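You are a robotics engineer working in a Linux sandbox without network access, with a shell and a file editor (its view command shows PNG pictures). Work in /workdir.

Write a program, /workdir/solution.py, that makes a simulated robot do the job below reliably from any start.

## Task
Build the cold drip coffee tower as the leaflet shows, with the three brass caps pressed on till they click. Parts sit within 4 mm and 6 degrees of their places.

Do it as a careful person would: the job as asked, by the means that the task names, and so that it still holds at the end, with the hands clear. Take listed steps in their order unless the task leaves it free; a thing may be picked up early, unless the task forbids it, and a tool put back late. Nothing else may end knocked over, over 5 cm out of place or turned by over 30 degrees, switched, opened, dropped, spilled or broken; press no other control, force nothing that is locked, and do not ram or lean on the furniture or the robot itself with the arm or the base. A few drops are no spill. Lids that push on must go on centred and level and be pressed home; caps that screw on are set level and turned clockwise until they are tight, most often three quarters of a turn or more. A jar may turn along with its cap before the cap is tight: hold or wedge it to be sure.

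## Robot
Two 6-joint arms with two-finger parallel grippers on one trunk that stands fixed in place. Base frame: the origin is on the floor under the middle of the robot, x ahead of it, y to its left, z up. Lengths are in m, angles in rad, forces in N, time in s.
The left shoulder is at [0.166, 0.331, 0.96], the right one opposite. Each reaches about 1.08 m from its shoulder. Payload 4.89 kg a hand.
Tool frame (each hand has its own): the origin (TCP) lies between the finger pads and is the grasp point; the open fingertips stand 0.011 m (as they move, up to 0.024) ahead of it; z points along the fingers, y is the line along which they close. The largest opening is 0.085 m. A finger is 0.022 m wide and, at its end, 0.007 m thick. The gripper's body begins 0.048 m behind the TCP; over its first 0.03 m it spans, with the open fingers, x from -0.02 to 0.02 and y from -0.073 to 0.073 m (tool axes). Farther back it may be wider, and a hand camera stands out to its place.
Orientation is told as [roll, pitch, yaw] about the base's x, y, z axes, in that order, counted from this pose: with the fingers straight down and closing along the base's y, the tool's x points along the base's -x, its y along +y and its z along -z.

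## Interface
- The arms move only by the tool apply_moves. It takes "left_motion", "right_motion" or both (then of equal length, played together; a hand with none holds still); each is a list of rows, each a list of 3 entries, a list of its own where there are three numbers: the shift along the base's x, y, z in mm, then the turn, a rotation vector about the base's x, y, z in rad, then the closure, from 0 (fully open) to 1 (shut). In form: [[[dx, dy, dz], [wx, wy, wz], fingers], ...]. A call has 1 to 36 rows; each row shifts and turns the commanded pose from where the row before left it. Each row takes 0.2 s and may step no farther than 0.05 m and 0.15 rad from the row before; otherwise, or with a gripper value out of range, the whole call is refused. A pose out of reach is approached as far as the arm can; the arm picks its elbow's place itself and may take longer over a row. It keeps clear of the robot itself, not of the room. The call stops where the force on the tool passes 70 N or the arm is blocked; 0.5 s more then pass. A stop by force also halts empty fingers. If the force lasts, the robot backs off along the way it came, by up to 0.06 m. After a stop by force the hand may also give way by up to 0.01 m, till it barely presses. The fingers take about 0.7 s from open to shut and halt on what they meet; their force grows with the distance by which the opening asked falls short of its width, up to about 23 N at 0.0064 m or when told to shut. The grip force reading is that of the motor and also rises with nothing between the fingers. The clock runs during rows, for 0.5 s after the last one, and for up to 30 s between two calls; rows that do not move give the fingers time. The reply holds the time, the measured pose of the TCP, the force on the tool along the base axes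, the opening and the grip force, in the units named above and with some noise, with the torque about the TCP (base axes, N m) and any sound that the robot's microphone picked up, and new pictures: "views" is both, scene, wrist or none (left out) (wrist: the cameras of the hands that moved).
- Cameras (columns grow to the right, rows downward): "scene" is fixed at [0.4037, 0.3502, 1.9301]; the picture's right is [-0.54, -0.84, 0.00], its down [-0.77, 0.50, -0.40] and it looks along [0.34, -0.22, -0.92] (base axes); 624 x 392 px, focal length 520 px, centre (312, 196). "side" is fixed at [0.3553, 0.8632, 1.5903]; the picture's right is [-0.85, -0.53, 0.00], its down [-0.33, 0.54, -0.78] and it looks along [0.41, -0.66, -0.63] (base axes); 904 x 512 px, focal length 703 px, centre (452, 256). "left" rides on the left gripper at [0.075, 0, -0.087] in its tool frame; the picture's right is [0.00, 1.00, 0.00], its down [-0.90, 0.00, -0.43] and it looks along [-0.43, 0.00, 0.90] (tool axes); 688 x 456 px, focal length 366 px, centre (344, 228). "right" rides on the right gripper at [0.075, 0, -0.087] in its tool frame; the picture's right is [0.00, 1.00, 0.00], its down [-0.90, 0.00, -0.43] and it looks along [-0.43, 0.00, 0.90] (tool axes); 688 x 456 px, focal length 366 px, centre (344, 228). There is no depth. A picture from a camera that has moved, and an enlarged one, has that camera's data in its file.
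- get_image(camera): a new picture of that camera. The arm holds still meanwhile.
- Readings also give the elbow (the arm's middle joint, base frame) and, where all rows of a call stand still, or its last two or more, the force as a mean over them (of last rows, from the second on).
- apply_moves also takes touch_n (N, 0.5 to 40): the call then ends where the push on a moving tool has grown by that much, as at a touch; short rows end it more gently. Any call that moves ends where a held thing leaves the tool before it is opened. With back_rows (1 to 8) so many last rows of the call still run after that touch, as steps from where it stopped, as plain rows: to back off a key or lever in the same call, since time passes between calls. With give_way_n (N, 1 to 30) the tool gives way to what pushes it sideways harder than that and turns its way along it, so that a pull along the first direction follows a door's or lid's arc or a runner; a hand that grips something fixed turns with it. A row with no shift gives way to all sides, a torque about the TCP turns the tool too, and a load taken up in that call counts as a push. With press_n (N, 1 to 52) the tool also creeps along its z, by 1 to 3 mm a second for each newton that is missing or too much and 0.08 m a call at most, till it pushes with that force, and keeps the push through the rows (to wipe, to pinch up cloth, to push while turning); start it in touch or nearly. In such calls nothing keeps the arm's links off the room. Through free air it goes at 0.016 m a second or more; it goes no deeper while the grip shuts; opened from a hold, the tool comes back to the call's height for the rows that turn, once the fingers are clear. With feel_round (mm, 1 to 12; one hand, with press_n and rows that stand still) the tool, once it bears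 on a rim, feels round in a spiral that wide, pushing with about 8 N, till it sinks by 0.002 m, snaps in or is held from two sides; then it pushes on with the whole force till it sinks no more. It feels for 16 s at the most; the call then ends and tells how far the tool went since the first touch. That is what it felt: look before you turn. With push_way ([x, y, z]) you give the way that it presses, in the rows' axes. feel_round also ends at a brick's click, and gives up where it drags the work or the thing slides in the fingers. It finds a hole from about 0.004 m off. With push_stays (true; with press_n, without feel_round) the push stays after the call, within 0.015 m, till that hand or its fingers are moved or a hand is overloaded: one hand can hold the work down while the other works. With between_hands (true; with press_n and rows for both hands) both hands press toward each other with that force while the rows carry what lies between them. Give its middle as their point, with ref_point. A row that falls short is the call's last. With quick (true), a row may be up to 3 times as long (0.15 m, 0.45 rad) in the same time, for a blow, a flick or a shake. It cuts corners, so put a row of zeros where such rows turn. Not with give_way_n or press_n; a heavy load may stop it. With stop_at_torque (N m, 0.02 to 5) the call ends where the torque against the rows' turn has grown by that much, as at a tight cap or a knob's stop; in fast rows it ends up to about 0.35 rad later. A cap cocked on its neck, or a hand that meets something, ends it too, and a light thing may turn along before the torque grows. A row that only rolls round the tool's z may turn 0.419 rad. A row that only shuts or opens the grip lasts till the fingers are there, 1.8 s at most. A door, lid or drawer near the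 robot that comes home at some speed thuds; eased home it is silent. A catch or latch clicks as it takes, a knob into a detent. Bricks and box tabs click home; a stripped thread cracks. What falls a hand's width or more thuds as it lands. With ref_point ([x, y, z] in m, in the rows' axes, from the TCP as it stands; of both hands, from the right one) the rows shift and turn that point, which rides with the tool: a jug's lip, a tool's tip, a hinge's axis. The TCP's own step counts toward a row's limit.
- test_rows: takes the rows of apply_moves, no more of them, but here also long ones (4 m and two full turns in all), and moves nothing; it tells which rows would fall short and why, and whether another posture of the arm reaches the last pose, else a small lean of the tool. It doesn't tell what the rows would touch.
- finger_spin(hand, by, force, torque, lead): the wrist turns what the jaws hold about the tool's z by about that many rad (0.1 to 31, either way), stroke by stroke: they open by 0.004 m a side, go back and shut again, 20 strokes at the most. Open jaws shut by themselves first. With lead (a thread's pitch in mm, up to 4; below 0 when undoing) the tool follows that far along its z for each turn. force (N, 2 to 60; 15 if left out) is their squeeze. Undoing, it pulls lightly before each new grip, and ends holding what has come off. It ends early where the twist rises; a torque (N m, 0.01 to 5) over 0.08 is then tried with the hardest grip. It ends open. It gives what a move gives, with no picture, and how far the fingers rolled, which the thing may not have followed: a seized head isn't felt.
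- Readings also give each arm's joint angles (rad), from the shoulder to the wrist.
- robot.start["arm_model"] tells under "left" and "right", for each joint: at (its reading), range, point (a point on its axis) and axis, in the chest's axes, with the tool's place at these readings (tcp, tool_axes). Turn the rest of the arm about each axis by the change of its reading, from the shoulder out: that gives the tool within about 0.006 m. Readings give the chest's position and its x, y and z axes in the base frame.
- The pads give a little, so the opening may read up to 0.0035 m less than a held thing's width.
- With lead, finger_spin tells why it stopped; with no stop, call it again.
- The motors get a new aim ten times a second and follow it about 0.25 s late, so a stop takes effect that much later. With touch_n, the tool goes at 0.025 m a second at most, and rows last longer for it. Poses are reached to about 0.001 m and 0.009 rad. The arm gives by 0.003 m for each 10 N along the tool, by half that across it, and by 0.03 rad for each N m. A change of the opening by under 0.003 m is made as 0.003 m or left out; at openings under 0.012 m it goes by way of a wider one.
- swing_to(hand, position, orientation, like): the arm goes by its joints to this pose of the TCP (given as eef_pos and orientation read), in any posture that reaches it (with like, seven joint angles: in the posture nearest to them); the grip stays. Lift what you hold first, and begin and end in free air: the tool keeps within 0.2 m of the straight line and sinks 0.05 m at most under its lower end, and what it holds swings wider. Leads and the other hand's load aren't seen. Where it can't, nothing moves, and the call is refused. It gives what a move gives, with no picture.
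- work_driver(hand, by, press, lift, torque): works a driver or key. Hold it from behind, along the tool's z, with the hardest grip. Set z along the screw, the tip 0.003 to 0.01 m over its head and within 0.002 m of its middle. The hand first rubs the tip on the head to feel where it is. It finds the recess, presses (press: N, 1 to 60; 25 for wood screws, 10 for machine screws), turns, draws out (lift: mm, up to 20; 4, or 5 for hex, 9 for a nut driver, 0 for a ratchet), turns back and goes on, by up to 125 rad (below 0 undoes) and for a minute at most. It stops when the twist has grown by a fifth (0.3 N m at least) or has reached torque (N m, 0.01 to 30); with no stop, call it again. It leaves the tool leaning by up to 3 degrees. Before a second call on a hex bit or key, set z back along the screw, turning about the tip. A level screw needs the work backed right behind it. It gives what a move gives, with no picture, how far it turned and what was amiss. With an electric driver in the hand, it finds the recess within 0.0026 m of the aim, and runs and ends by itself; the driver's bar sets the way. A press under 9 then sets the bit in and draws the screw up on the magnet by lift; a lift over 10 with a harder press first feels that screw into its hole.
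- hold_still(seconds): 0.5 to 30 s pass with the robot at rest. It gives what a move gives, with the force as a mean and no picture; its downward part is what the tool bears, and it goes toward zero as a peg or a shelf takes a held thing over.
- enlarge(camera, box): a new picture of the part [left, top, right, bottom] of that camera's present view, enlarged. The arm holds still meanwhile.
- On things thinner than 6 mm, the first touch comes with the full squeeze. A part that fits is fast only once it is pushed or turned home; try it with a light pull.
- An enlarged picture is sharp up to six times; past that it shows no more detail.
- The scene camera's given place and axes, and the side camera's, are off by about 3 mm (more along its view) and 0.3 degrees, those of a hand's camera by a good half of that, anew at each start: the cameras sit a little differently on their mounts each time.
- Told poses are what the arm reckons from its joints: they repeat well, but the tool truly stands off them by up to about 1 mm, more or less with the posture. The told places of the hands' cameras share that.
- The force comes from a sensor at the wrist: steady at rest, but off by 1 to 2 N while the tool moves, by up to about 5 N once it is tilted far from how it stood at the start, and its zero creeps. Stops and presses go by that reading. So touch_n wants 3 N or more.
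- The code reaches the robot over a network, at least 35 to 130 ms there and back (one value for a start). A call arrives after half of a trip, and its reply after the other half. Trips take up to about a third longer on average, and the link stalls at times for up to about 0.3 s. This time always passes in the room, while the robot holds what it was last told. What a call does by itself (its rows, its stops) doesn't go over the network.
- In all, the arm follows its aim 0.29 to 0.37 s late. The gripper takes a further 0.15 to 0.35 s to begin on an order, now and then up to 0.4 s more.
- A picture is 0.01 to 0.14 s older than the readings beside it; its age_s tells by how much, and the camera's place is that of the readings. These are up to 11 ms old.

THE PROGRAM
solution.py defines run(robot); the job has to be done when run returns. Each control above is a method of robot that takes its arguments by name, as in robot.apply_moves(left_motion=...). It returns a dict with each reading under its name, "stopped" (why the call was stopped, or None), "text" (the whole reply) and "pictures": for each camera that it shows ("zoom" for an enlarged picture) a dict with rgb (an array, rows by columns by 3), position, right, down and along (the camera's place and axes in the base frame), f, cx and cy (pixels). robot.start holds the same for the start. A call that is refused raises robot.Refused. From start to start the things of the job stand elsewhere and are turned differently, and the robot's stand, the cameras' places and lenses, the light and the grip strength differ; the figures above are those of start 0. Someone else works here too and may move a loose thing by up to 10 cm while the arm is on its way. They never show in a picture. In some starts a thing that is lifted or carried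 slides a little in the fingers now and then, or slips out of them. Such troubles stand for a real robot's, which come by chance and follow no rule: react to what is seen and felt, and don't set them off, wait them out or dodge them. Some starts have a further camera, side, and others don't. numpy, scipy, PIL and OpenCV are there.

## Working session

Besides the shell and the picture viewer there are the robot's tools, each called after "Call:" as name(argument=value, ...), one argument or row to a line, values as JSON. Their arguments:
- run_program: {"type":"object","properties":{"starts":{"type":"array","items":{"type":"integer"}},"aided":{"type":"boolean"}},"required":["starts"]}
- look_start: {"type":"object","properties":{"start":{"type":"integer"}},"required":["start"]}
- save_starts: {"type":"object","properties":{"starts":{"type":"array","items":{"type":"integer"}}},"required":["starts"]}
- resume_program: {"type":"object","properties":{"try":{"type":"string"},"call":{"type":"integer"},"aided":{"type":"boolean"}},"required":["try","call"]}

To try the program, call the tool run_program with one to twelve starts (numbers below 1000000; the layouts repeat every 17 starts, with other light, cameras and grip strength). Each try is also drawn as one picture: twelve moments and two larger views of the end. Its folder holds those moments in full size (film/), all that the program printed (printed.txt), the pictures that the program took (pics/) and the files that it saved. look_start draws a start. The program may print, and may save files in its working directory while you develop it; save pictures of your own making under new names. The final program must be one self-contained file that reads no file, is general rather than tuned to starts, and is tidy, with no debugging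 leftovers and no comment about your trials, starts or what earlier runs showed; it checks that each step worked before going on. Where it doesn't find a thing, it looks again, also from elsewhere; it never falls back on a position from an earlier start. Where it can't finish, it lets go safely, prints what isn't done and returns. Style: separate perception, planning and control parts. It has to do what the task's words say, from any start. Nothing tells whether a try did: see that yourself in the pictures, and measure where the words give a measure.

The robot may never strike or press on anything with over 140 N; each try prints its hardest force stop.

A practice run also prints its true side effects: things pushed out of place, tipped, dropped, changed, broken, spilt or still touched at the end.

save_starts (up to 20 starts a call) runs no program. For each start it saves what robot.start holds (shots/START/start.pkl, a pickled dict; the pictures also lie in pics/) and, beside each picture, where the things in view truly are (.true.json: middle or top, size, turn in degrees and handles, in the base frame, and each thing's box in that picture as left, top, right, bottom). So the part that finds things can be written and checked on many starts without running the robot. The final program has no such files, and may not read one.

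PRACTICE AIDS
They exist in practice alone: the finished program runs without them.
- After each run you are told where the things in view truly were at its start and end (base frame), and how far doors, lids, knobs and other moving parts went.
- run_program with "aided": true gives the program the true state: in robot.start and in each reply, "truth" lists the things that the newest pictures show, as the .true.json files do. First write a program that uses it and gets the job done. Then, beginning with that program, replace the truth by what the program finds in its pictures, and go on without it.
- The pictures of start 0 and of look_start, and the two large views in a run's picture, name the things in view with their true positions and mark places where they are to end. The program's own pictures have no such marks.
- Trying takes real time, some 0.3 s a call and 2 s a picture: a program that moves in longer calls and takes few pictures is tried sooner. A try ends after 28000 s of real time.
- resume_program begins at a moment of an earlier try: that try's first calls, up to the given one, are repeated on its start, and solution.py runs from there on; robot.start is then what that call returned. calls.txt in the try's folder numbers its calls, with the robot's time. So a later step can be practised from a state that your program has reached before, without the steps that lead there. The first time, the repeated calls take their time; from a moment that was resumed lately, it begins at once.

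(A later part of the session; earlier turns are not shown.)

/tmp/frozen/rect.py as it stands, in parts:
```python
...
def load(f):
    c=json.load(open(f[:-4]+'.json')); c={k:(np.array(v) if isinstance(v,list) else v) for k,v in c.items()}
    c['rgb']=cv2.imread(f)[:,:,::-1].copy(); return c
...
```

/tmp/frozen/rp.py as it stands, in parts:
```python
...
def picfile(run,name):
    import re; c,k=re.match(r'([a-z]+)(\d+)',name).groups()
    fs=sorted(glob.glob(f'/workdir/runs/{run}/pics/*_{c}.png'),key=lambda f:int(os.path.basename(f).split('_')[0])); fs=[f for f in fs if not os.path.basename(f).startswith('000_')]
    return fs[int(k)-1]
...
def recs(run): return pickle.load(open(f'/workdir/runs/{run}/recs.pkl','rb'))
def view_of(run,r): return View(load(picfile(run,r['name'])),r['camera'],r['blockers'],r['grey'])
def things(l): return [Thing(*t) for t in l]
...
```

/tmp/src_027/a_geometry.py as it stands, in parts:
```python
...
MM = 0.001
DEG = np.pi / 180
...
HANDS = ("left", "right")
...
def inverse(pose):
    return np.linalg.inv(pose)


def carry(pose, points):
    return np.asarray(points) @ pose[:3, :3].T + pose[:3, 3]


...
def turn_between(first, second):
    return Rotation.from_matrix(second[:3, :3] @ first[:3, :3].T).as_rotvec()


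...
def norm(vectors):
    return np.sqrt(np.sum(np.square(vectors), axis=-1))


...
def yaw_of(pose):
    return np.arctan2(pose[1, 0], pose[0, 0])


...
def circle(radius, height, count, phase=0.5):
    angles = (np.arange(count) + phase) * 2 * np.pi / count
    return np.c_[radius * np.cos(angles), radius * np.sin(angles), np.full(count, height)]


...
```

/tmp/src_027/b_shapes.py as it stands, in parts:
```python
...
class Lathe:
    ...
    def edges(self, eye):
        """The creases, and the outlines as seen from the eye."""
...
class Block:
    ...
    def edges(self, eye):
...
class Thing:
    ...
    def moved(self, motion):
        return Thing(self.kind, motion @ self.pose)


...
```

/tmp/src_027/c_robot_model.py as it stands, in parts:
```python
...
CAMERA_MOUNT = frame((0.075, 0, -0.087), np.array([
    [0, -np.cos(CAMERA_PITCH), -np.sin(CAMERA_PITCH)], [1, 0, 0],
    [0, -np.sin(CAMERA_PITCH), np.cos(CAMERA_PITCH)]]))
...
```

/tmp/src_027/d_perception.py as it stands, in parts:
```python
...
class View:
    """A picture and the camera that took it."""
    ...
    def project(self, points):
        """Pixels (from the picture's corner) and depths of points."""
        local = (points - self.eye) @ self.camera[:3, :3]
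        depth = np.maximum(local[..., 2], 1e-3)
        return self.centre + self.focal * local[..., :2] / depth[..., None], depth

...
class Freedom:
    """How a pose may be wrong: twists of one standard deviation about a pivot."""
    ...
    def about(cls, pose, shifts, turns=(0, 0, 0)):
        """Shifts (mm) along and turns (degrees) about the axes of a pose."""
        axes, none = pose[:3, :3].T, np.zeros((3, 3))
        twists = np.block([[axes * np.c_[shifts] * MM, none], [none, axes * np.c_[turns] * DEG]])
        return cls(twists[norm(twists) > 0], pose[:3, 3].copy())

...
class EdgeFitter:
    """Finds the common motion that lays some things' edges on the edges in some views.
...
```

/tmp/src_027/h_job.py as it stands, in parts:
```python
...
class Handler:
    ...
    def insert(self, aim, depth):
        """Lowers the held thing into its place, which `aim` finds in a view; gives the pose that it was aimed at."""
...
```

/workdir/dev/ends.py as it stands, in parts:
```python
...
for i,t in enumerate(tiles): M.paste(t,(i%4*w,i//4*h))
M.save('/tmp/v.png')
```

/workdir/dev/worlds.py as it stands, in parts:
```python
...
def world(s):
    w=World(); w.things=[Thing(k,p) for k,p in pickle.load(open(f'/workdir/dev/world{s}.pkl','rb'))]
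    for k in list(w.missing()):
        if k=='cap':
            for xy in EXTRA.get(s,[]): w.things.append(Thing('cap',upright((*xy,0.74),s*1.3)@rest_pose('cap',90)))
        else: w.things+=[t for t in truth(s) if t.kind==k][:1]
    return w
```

```bash
cd /workdir; cat dev/viz.py; grep -n "plate" runs/027_start43/log.txt | sed -n '1,8p'; grep -n "#346" -B8 -A14 runs/027_start43/log.txt | cut -c1-170; cat > /tmp/p1.py <<'E'
import sys; sys.path.insert(0,'/workdir/dev')
from rp import *
run='027_start43'; R=recs(run); tiles=[]
for n in ('left52','left54','left55','left64'):
    r=[x for x in R if x['name']==n][0]; v=view_of(run,r); th=things(r['parts'])[0]
    print(n,r['tag'],yaw_of(th.pose)/DEG,yaw_of(th.moved(r['motion']).pose)/DEG,th.moved(r['motion']).position)
    im=v.rgb.copy()
    for view,p,d,w in EdgeFitter([th],[v],things(r['others'])).edges(r['motion']):
        for q in v.project(carry(r['motion'],p))[0]: cv2.circle(im,tuple(map(int,q)),1,(0,255,0),-1)
    tiles.append(im[::-1,::-1])
cv2.imwrite('/tmp/v.png',np.vstack([np.hstack(tiles[:2]),np.hstack(tiles[2:])])[...,::-1])
E
python /tmp/p1.py
```

```text
from sol import *
from rect import save
def draw(view,kind,pose,others=(),pad=25,size=420,im=None):
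    """crop round a thing with its model edges"""
    e=EdgeFitter([Thing(kind,pose)],[view],others).edges(np.eye(4))
    if not e: return np.zeros((size,size,3),np.uint8)
    px=view.project(e[0][1])[0]
    c=(px.max(0)+px.min(0))/2; h=(px.max(0)-px.min(0)).max()/2*1.15+3; s=size/2/h
    A=np.array([[s,0,size/2-s*(c[0]-0.5)-0.5],[0,s,size/2-s*(c[1]-0.5)-0.5]])
    out=cv2.warpAffine(view.rgb,A,(size,size),flags=cv2.INTER_CUBIC); out=(255*(out/255.)**0.75).astype(np.uint8)
    for p in (px-c)*s+size/2-0.5: cv2.circle(out,(int(p[0]*8),int(p[1]*8)),8,(0,255,255),-1,cv2.LINE_AA,3)
    return out
69:STEP lower plate #102 t=294 real=679 cpu=68
70:  plan plate [748.2 270.9 771. ] l0/h12/1.9
77:      pre c0.80 left27 plate 1 d [ 0.8 -1.1 -0. ] w0.0 sup 0.77 n 0 lean 0.0 
78:      grasp left28 plate 1 d [ 1.6 -0.3  0. ] w0.2 sup 0.41 n 68 lean 0.0 
80:      fit_illusion left28 plate 1 d [ 0.2  0.3 -0.4] w0.0 sup 0.45 n 68 lean 0.0 
81:      hand left29 plate 1 d [ 0.6  0.1 -2.4] w0.5 sup 0.95 n 55 lean 0.8 
82:      hand left30 plate 1 d [ 0.3 -0.4 -2.4] w0.3 sup 0.94 n 55 lean 0.7 
89:      verify left31 plate 1 d [0.7 0.1 0. ] w0.2 sup 0.42 n 162 lean 0.0 
333-      pre c0.88 left85 plate 1 d [-2.1  1.6 -0. ] w174.7 sup 0.35 n 0 lean 0.0 
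334-STEP upper plate #339 t=876 real=1858 cpu=109
335-  plan plate [953.4 271.4 771. ] l0/h12/2.1+l8/h12/3.2
336-      pre c0.86 left86 plate 1 d [ 2.9 -3.4 -0. ] w92.0 sup 0.42 n 0 lean 0.0 
337-STEP upper plate #341 t=882 real=1868 cpu=110
338-  plan plate [956.2 267.9 771. ] l0/h12/2.2+l8/h12/3.1
339-      pre c0.99 left87 plate 1 d [-0.7  2.5  0. ] w0.6 sup 0.68 n 0 lean 0.0 
340-      grasp left88 plate 1 d [0.4 1.1 0. ] w0.0 sup 0.26 n 67 lean 0.0 
341:  !! #346 the plate isn't between the fingers
342-  look [958.5 273.8 757.8] 13 ('left89', array([869.9, 274.6, 999.4])) {'plate': 1}
343-      best [957.  269.5 766.7] lean 1 73(9)
344-  look [955.5 269.6 772.7] 45 ('left90', array([955.7, 439.3, 989.4])) {'plate': 1}
345-      best [957.  269.1 767.3] lean 0 71(9) 72(10)
346-      sight plate [956.2 269.9 770.8] lean 0 yaw 0 sup 0.76 col 0.85 ov 1.00 
347-  SEARCH 347 plate from [955.6 270.4 771. ] looks 2 cpu 10 found [(array([956.2, 269.9, 770.8]), 0)] truth []
348-  look [919.1 121.2 981.5] 30 ('left91', array([ 853.5,  235.9, 1151.8])) {}
349-      verify left91 short post 1 d [0.9 1.8 0. ] w0.0 sup 0.80 n 205 lean 0.0 
350-  look [792.   62.2 981.5] 30 ('left92', array([ 828.2,  125.7, 1184.3])) {}
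351-      verify left92 short post 1 d [-0.1  0.5  0. ] w0.0 sup 0.72 n 195 lean 0.0 
352-  look [915.3 -32.5 981.5] 30 ('right26', array([ 913.8, -167.6, 1154.6])) {}
353-      verify right26 short post 1 d [ 2.  -1.8  0. ] w0.0 sup 0.85 n 204 lean 0.0 
354-STEP upper plate #358 t=940 real=1964 cpu=122
355-  plan plate [956.2 269.9 770.8] l0/h12/2.2+l8/h12/3.1
left52 pre c0.84 90.10177391834011 -176.4556210308723 [0.95617435 0.27047874 0.765     ]
left54 pre c0.89 -176.4556210308723 -177.1604356239806 [0.95599165 0.27088302 0.765     ]
left55 grasp -177.1604356239806 -177.18144843742348 [0.95550656 0.27048751 0.765     ]
left64 verify -179.89822608165989 179.58919414093273 [0.95542364 0.26985336 0.765     ]
```

View /tmp/v.png

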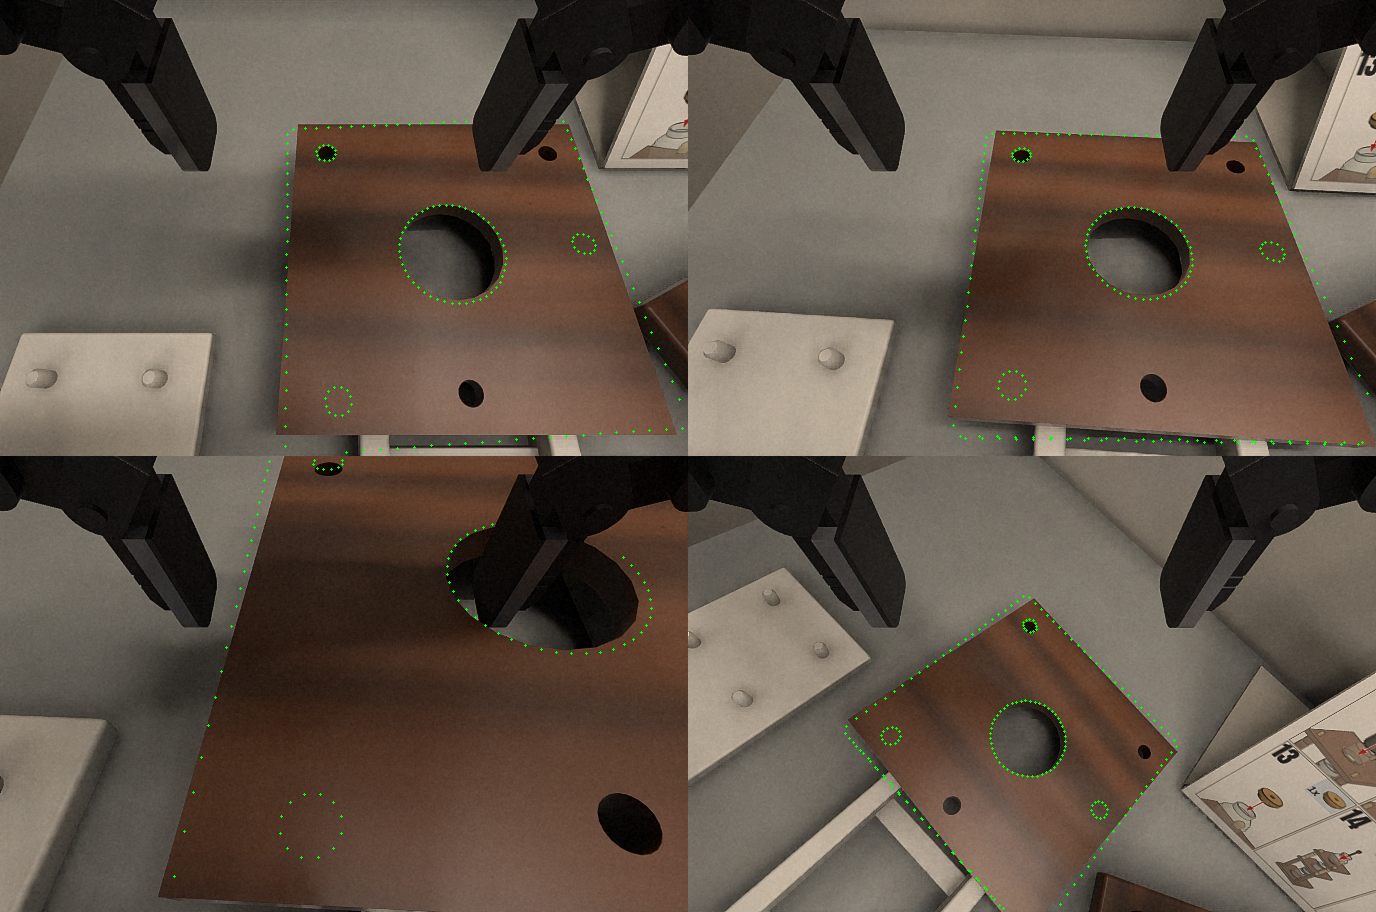

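```bash
cd /workdir; cat > /tmp/p2.py <<'E'
import sys,re; sys.path.insert(0,'/workdir/dev')
from rp import *
np.set_printoptions(precision=1,suppress=True,linewidth=200)
for d in sorted(glob.glob('/workdir/runs/02[367]_*')):
    run=d.split('/')[-1]; out=run
    log=open(d+'/log.txt').read()
    for h in HANDS:
        V=[View(load(picfile(run,f'{h}{k}')),CAMERA_MOUNT) for k in (1,2,3)]
        fr=Freedom.about(CAMERA_MOUNT,(2,2,2.5),(.15,.15,.15))
        fit=EdgeFitter([Thing('pads',np.eye(4))],V,swell=0,rise=0).fit(fr,searched=3,step=.6*MM)
        m=inverse(fit.motion)@CAMERA_MOUNT
        z=[float(x.split()[2]) for x in re.findall(r'hand %s\d+ plate 1 d \[(.*?)\]'%h,log)]
        s=[float(x) for x in re.findall(r'verify %s\d+ plate 1 d .*? sup (\S+)'%h,log)]
        out+=' | %s %s w%.2f sup %.2f z %.1f ver %.2f'%(h[0],(m-CAMERA_MOUNT)[:3,3]/MM,norm(turn_between(m,CAMERA_MOUNT))/DEG,fit.support,np.median(z) if z else np.nan,np.median(s) if s else np.nan)
    print(out)
E
python /tmp/p2.py 2>&1 | grep -v Warn
```

```text
023_start17 | l [ 0.3 -1.  -0.2] w0.05 sup 0.98 z -0.5 ver 0.97 | r [ 1.  -0.6 -2.5] w0.08 sup 0.97 z nan ver nan
023_start18 | l [1.  1.  0.6] w0.03 sup 0.97 z -0.5 ver 0.97 | r [-0.4 -0.1 -1.6] w0.12 sup 0.98 z nan ver nan
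023_start19 | l [1.4 0.1 0.1] w0.07 sup 0.99 z -0.6 ver 0.95 | r [ 0.2 -1.8 -0.4] w0.02 sup 0.98 z nan ver nan
023_start20 | l [-1.4 -0.4  2.5] w0.06 sup 0.98 z -0.3 ver 0.95 | r [-0.6 -0.9  2.7] w0.10 sup 0.98 z nan ver nan
023_start21 | l [-0.6  0.8  2.2] w0.04 sup 0.98 z -0.8 ver 0.92 | r [ 0.4 -1.2 -2.7] w0.05 sup 0.99 z nan ver nan
023_start22 | l [-1.2  0.3  1.8] w0.09 sup 0.98 z -0.2 ver 0.95 | r [0.6 0.4 0.8] w0.10 sup 0.98 z nan ver nan
023_start23 | l [-2.7 -1.   1. ] w0.03 sup 0.98 z -0.2 ver 0.96 | r [ 0.9 -0.2 -1.6] w0.03 sup 0.97 z nan ver nan
023_start24 | l [ 1.   0.5 -2.4] w0.03 sup 0.95 z -0.2 ver 0.91 | r [ 1.5 -0.3 -0.8] w0.04 sup 0.95 z -0.3 ver 0.89
023_start25 | l [ 0.3 -0.3  1.8] w0.03 sup 0.98 z -0.3 ver 0.97 | r [ 0.5 -1.4  0.4] w0.07 sup 0.99 z nan ver nan
023_start26 | l [ 1.   2.2 -2.3] w0.10 sup 0.96 z -0.4 ver 0.90 | r [0.3 2.2 0.7] w0.12 sup 0.96 z nan ver nan
023_start27 | l [ 2.4 -1.1 -0.3] w0.04 sup 0.97 z -0.3 ver 0.91 | r [1.5 0.4 0.5] w0.04 sup 0.97 z nan ver nan
023_start28 | l [-0.2  0.8  1.6] w0.03 sup 0.98 z -0.8 ver 0.96 | r [-0.8  1.1  1.7] w0.06 sup 0.99 z nan ver nan
026_start29 | l [-0.4 -2.1  2.2] w0.08 sup 0.97 z -0.9 ver 0.86 | r [-2.4 -1.2  1.1] w0.08 sup 0.98 z nan ver nan
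026_start30 | l [ 0.7 -0.2  1. ] w0.05 sup 0.99 z 0.2 ver 0.95 | r [-1.2 -0.4  0.2] w0.05 sup 0.95 z nan ver nan
026_start31 | l [-1.6  0.8  0.8] w0.04 sup 0.96 z nan ver nan | r [ 0.8 -1.4 -0.9] w0.07 sup 0.97 z nan ver nan
026_start32 | l [-2.1  0.8  0.5] w0.03 sup 0.96 z 0.1 ver 0.97 | r [ 0.5 -0.4 -2.7] w0.10 sup 0.98 z nan ver nan
026_start33 | l [ 0.1 -1.2  0.2] w0.02 sup 0.99 z -0.1 ver 0.95 | r [ 2.  -1.2 -4.2] w0.12 sup 0.98 z nan ver nan
026_start34 | l [ 0.1  1.1 -1.7] w0.09 sup 0.97 z -0.7 ver 0.90 | r [-0.2 -1.1  0.5] w0.01 sup 0.98 z nan ver nan
026_start35 | l [-0.9  0.7  0.4] w0.07 sup 0.95 z 0.5 ver 0.34 | r [-1.3  0.2  1.2] w0.05 sup 0.97 z nan ver nan
026_start36 | l [-1.3  0.5 -0.7] w0.05 sup 0.99 z -0.3 ver 0.97 | r [ 0.7 -0.2 -0.4] w0.03 sup 0.96 z nan ver nan
027_start37 | l [ 0.1 -0.5 -2.1] w0.04 sup 0.97 z -0.5 ver 0.94 | r [ 0.6  1.  -0.2] w0.03 sup 0.99 z nan ver nan
027_start38 | l [ 1.1 -1.2 -0.7] w0.02 sup 0.99 z 0.0 ver 0.96 | r [ 0.2 -1.2 -0.7] w0.08 sup 0.97 z nan ver nan
027_start39 | l [-1.1  0.1  1.2] w0.04 sup 0.98 z -0.8 ver 0.92 | r [ 1.3 -0.9 -0.9] w0.11 sup 0.98 z nan ver nan
027_start40 | l [ 1.3 -0.2 -1.2] w0.05 sup 0.99 z -0.9 ver 0.96 | r [-1.   0.7 -1.2] w0.03 sup 0.98 z nan ver nan
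027_start41 | l [ 0.1  0.6 -0.7] w0.03 sup 0.91 z 0.4 ver 0.91 | r [0.4 0.4 1.3] w0.04 sup 0.96 z -0.4 ver 0.90
027_start42 | l [ 0.  -0.9 -0.5] w0.08 sup 0.98 z -0.1 ver 0.97 | r [-0.5  1.6  0.3] w0.02 sup 0.97 z nan ver nan
027_start43 | l [-0.7  0.3  2.1] w0.04 sup 0.99 z -2.5 ver 0.43 | r [ 0.1  0.  -1.8] w0.03 sup 0.96 z nan ver 0.95
027_start44 | l [-1.3  0.   1.9] w0.07 sup 0.96 z -0.5 ver 0.90 | r [ 0.6 -0.5 -2. ] w0.06 sup 0.96 z nan ver nan
027_start45 | l [ 0.9 -0.6  0.9] w0.05 sup 0.98 z nan ver nan | r [-2.3 -1.1  2.1] w0.05 sup 0.96 z nan ver nan
027_start46 | l [ 0.8 -0.2 -1.1] w0.02 sup 0.96 z -0.4 ver 0.93 | r [ 2.2 -0.6 -1.8] w0.15 sup 0.98 z nan ver nan
027_start47 | l [-0.1  1.1 -1. ] w0.06 sup 0.98 z 0.0 ver 0.95 | r [-2.2 -0.5  2. ] w0.10 sup 0.96 z nan ver nan
027_start48 | l [-0.6 -0.5 -0.7] w0.09 sup 0.97 z -0.6 ver 0.96 | r [-2.2  0.1  1.6] w0.20 sup 0.97 z nan ver nan
```

```bash
cd /workdir; python - <<'E'
import sys; sys.path.insert(0,'/workdir/dev')
from rp import *
s=pickle.load(open(sorted(glob.glob('runs/027_start43/state*.pkl'))[0],'rb'))
for h in HANDS: print(h,(s['mounts'][h]-CAMERA_MOUNT)[:3,3]/MM)
import json
for st in (42,43,44):
    print(json.load(open(picfile(f'027_start{st}','left2').replace('.png','.json'))))
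E
awk '/^STEP/{printf "\n%s %s %s: ",$2,$3,$4} /plan/{printf "%s ",$NF} /lowered/{printf "low %s ",$3} / hand /{printf "h(%s) ",$0 ~ /\]/ ? gensub(/.*\[(.*)\] w.*/,"\\1",1):""}' runs/027_start43/log.txt 2>/dev/null | cut -c1-150 || true; grep "STEP\|lowered\|plan\|hand " runs/027_start43/log.txt | head -75 | cut -c1-100
```

```text
left [-0.73739115  0.28277171  2.09986136]
right [ 0.11864355  0.04331703 -1.76330707]
{'position': [0.6252, 0.4616, 1.1664], 'right': [0.0009, 1.0, 0.0011], 'down': [0.9032, -0.0013, 0.4293], 'along': [0.4293, 0.0006, -0.9032], 'f': 365.5, 'cx': 344.0, 'cy': 228.0, 'age_s': 0.07}
{'position': [0.6253, 0.4604, 1.1659], 'right': [-0.0005, 1.0, 0.0027], 'down': [0.9025, -0.0007, 0.4306], 'along': [0.4306, 0.0026, -0.9025], 'f': 365.5, 'cx': 344.0, 'cy': 228.0, 'age_s': 0.026}
{'position': [0.626, 0.4603, 1.1664], 'right': [0.0013, 1.0, 0.0007], 'down': [0.9026, -0.0014, 0.4303], 'along': [0.4303, 0.0001, -0.9026], 'f': 365.5, 'cx': 344.0, 'cy': 228.0, 'age_s': 0.03}

carafe #16 t=24: l22/h86/1.7 h(-0.2  0.2 -0.5) h(-0.4  0.2 -0.6) low -0.7 
funnel #36 t=96: r22/h49/3.0 h(0.2 0.  0. ) h( 0.3 -0.   0. ) low 0.5 
long post 0: l38/h101/1.8 h( 0.1  0.2 -0.1) h(-0.3  0.1 -0.2) low -0.5 
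long post 2: l30/h132/1.9 h(-0.8 -0.4 -0.6) h(-0.9  0.2 -0.6) low -0.8 
long post 1: l38/h101/1.8 h(-0.   0.3 -0.1) h(-0.4  0.2 -0.1) low -0.5 
lower plate #102: l0/h12/1.9 h( 0.6  0.1 -2.4) h( 0.3 -0.4 -2.4) low -2.3 
chamber #124 t=350: r38/h80/2.4 h(-0.5  0.1 -0.1) h(-0.4  0.  -0.1) low 0.2 
sieve #140 t=391: r22/h72/3.4 h(-0.1  0.1 -0.2) h(-0.3  0.  -0.2) low 0.4 
spreader #156 t=432: l22/h39/2.5 h(-0.   0.  -0.9) h(-0.3 -0.  -0.8) low -0.2 
short post 0: l45/h76/1.7 h(-0.1 -0.4 -0.2) h(-0.4 -0.1 -0.2) low -0.2 
short post 2: l45/h76/1.7 h( 0.1 -0.4 -0.4) h(-0.2 -0.1 -0.3) low -0.6 
short post 1: l45/h76/1.7 h(-0.4 -0.1 -0.5) low -3.2 
upper plate #220: l0/h12/2.1+l8/h12/3.1 
upper plate #223: l8/h12/3.1 h(-1.1  0.1 -2.1) h(-1.3 -0.2 -2. ) low 25.8 h(-1.2 -0.2 -2.2) low 26.2 h(-0.9  0.  -2.1) low 26.7 h(-1.3 -0.1 -2.6) low 
upper plate #273: l8/h12/3.1 h(-1.   0.1 -2.3) h(-1.4 -0.2 -2.1) low 25.3 h(-1.1 -0.1 -2.4) low 25.5 h(-0.8  0.1 -1.7) low 26.8 h(-1.5 -0.1 -3. ) low 
upper plate #334: l8/h12/3.1 
upper plate #339: l0/h12/2.1+l8/h12/3.2 
upper plate #341: l0/h12/2.2+l8/h12/3.1 
upper plate #358: l0/h12/2.2+l8/h12/3.1 h( 0.2 -0.1 -2.1) h( 0.3  0.1 -2.6) low -0.7 
upper plate #376: l8/h12/3.1 h( 0.1 -0.   0. ) low -2.5 
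cap 0 #396: r68/h22/4.8 h(-0.3  0.1 -0.3) h( 0.3  0.  -0.2) low 1.6 
cap 2 #415: r68/h22/4.9 h(-0.  -0.1 -0.3) h( 0.   0.1 -0.1) low 1.5 
cap 1 #432: r90/h15/4.5 h(-0.2 -0.  -0.2) h(-0.1  0.1 -0.1) low 1.6 
globe #449 t=1202: r30/h131/2.3 h(0.2 0.3 0.2) h(-0.1  0.4  0.2) low -0.2 
stopper #465 t=1244: l30/h28/3.3 h(-0.  -0.  -1.3) h( 0.  -0.  -1.3) low 5.4 h( 0.2 -0.  -1.2) low 4.6 h( 0.  -0.  -0.3) low 6.2 h( 0.1 -0.  -0.3) low
needle #494 t=1312: r38/h130/4.0 h( 0.7 -0.1 -0.2) h( 0.5  0.4 -0.1) low 0.1 
STEP carafe #16 t=24 real=127 cpu=24
  plan carafe [669.   37.4 781. ] l22/h86/1.7
      hand left8 carafe 1 d [-0.2  0.2 -0.5] w0.2 sup 0.55 n 275 lean 0.2 
      hand left9 carafe 1 d [-0.4  0.2 -0.6] w0.3 sup 0.55 n 276 lean 0.2 
    lowered to -0.7 lateral [ 0.4 -0.1]
STEP funnel #36 t=96 real=233 cpu=25
  plan funnel [ 949.1 -349.9  808. ] r22/h49/3.0
      hand right9 funnel 1 d [0.2 0.  0. ] w0.1 sup 0.49 n 198 lean 0.3 
      hand right10 funnel 1 d [ 0.3 -0.   0. ] w0.2 sup 0.54 n 198 lean 0.4 
    lowered to 0.5 lateral [ 0.1 -0.1]
STEP long post 0 #52 t=138 real=328 cpu=33
  plan long post [772.9 489.8 831. ] l38/h101/1.8
      hand left13 long post 1 d [ 0.1  0.2 -0.1] w0.1 sup 0.79 n 105 lean 0.1 
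      hand left14 long post 1 d [-0.3  0.1 -0.2] w0.2 sup 0.79 n 104 lean 0.2 
    lowered to -0.5 lateral [-0.4 -0.2]
STEP long post 2 #69 t=194 real=449 cpu=45
  plan long post [832.7 489.6 831. ] l30/h132/1.9
      hand left18 long post 1 d [-0.8 -0.4 -0.6] w0.3 sup 0.80 n 165 lean 0.3 
      hand left19 long post 1 d [-0.9  0.2 -0.6] w0.3 sup 0.81 n 165 lean 0.1 
    lowered to -0.8 lateral [-0.2  0.2]
STEP long post 1 #86 t=244 real=568 cpu=56
  plan long post [892.9 490.  831. ] l38/h101/1.8
      hand left23 long post 1 d [-0.   0.3 -0.1] w0.2 sup 0.85 n 103 lean 0.1 
      hand left24 long post 1 d [-0.4  0.2 -0.1] w0.3 sup 0.85 n 103 lean 0.2 
    lowered to -0.5 lateral [ 0.2 -0.2]
STEP lower plate #102 t=294 real=679 cpu=68
  plan plate [748.2 270.9 771. ] l0/h12/1.9
      hand left29 plate 1 d [ 0.6  0.1 -2.4] w0.5 sup 0.95 n 55 lean 0.8 
      hand left30 plate 1 d [ 0.3 -0.4 -2.4] w0.3 sup 0.94 n 55 lean 0.7 
    lowered to -2.3 lateral [-0.4  0.6]
STEP chamber #124 t=350 real=789 cpu=72
  plan chamber [1095.6 -429.7  780. ] r38/h80/2.4
      hand right15 chamber 1 d [-0.5  0.1 -0.1] w0.3 sup 0.77 n 231 lean 0.3 
      hand right16 chamber 1 d [-0.4  0.  -0.1] w0.3 sup 0.78 n 231 lean 0.7 
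    lowered to 0.2 lateral [0.3 0.2]
STEP sieve #140 t=391 real=869 cpu=74
  plan sieve [ 808.3 -389.6  771. ] r22/h72/3.4
      hand right20 sieve 1 d [-0.1  0.1 -0.2] w0.2 sup 0.84 n 184 lean 0.3 
      hand right21 sieve 1 d [-0.3  0.  -0.2] w0.3 sup 0.78 n 184 lean 0.2 
    lowered to 0.4 lateral [0.  0.1]
STEP spreader #156 t=432 real=940 cpu=76
  plan spreader [ 746.5 -162.3  752.5] l22/h39/2.5
      hand left34 spreader 1 d [-0.   0.  -0.9] w0.1 sup 0.78 n 88 lean 0.1 
      hand left35 spreader 1 d [-0.3 -0.  -0.8] w0.2 sup 0.65 n 88 lean 0.3 
    lowered to -0.2 lateral [-0.6 -0.1]
STEP short post 0 #173 t=477 real=1017 cpu=79
  plan short post [773.2 430.1 816. ] l45/h76/1.7
      hand left39 short post 1 d [-0.1 -0.4 -0.2] w0.3 sup 0.59 n 117 lean 0.2 
      hand left40 short post 1 d [-0.4 -0.1 -0.2] w0.3 sup 0.61 n 117 lean 0.3 
    lowered to -0.2 lateral [-0.4  0. ]
STEP short post 2 #189 t=514 real=1091 cpu=80
  plan short post [833.3 430.2 816. ] l45/h76/1.7
      hand left44 short post 1 d [ 0.1 -0.4 -0.4] w0.3 sup 0.65 n 119 lean 0.0 
      hand left45 short post 1 d [-0.2 -0.1 -0.3] w0.2 sup 0.67 n 119 lean 0.3 
    lowered to -0.6 lateral [ 0.3 -0.3]
STEP short post 1 #205 t=560 real=1195 cpu=89
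  plan short post [892.8 430.  816. ] l45/h76/1.7
      hand left49 short post 1 d [-0.4 -0.1 -0.5] w0.3 sup 0.63 n 115 lean 0.3 
    lowered to -3.2 lateral [0.  0.3]
STEP upper plate #220 t=597 real=1270 cpu=92
  plan plate [956.6 270.8 771. ] l0/h12/2.1+l8/h12/3.1
STEP upper plate #223 t=605 real=1281 cpu=93
  plan plate [956.2 270.5 771. ] l8/h12/3.1
      hand left56 plate 1 d [-1.1  0.1 -2.1] w0.5 sup 0.53 n 73 lean 0.6 
      hand left57 plate 1 d [-1.3 -0.2 -2. ] w0.7 sup 0.51 n 75 lean 1.0 
    lowered to 25.8 lateral [-1.2  0. ]
      hand left58 plate 1 d [-1.2 -0.2 -2.2] w1.2 sup 0.53 n 74 lean 0.9 
    lowered to 26.2 lateral [-1.2 -0. ]
      hand left59 plate 1 d [-0.9  0.  -2.1] w0.8 sup 0.43 n 74 lean 0.7 
    lowered to 26.7 lateral [-0.1  0.6]
      hand left60 plate 1 d [-1.3 -0.1 -2.6] w1.1 sup 0.51 n 74 lean 0.6 
    lowered to 26.5 lateral [-1.2  0.5]
      hand left61 plate 1 d [-1.3 -0.1 -2.6] w1.3 sup 0.49 n 74 lean 0.3 
      hand left62 plate 1 d [-1.1  0.3 -2.6] w1.0 sup 0.49 n 73 lean 1.3 
    lowered to -1.6 lateral [-0.1  0. ]
```

```bash
cd /workdir && wc -l src/*.py && ls runs | tail -15
```

```text
   103 src/a_geometry.py
   375 src/b_shapes.py
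   137 src/c_robot_model.py
   291 src/d_perception.py
   348 src/e_finding.py
   340 src/e_hunting.py
   508 src/f_planning.py
   169 src/g_control.py
   485 src/h_job.py
  2756 total
026_start34
026_start35
026_start36
027_start37
027_start38
027_start39
027_start40
027_start41
027_start42
027_start43
027_start44
027_start45
027_start46
027_start47
027_start48
```

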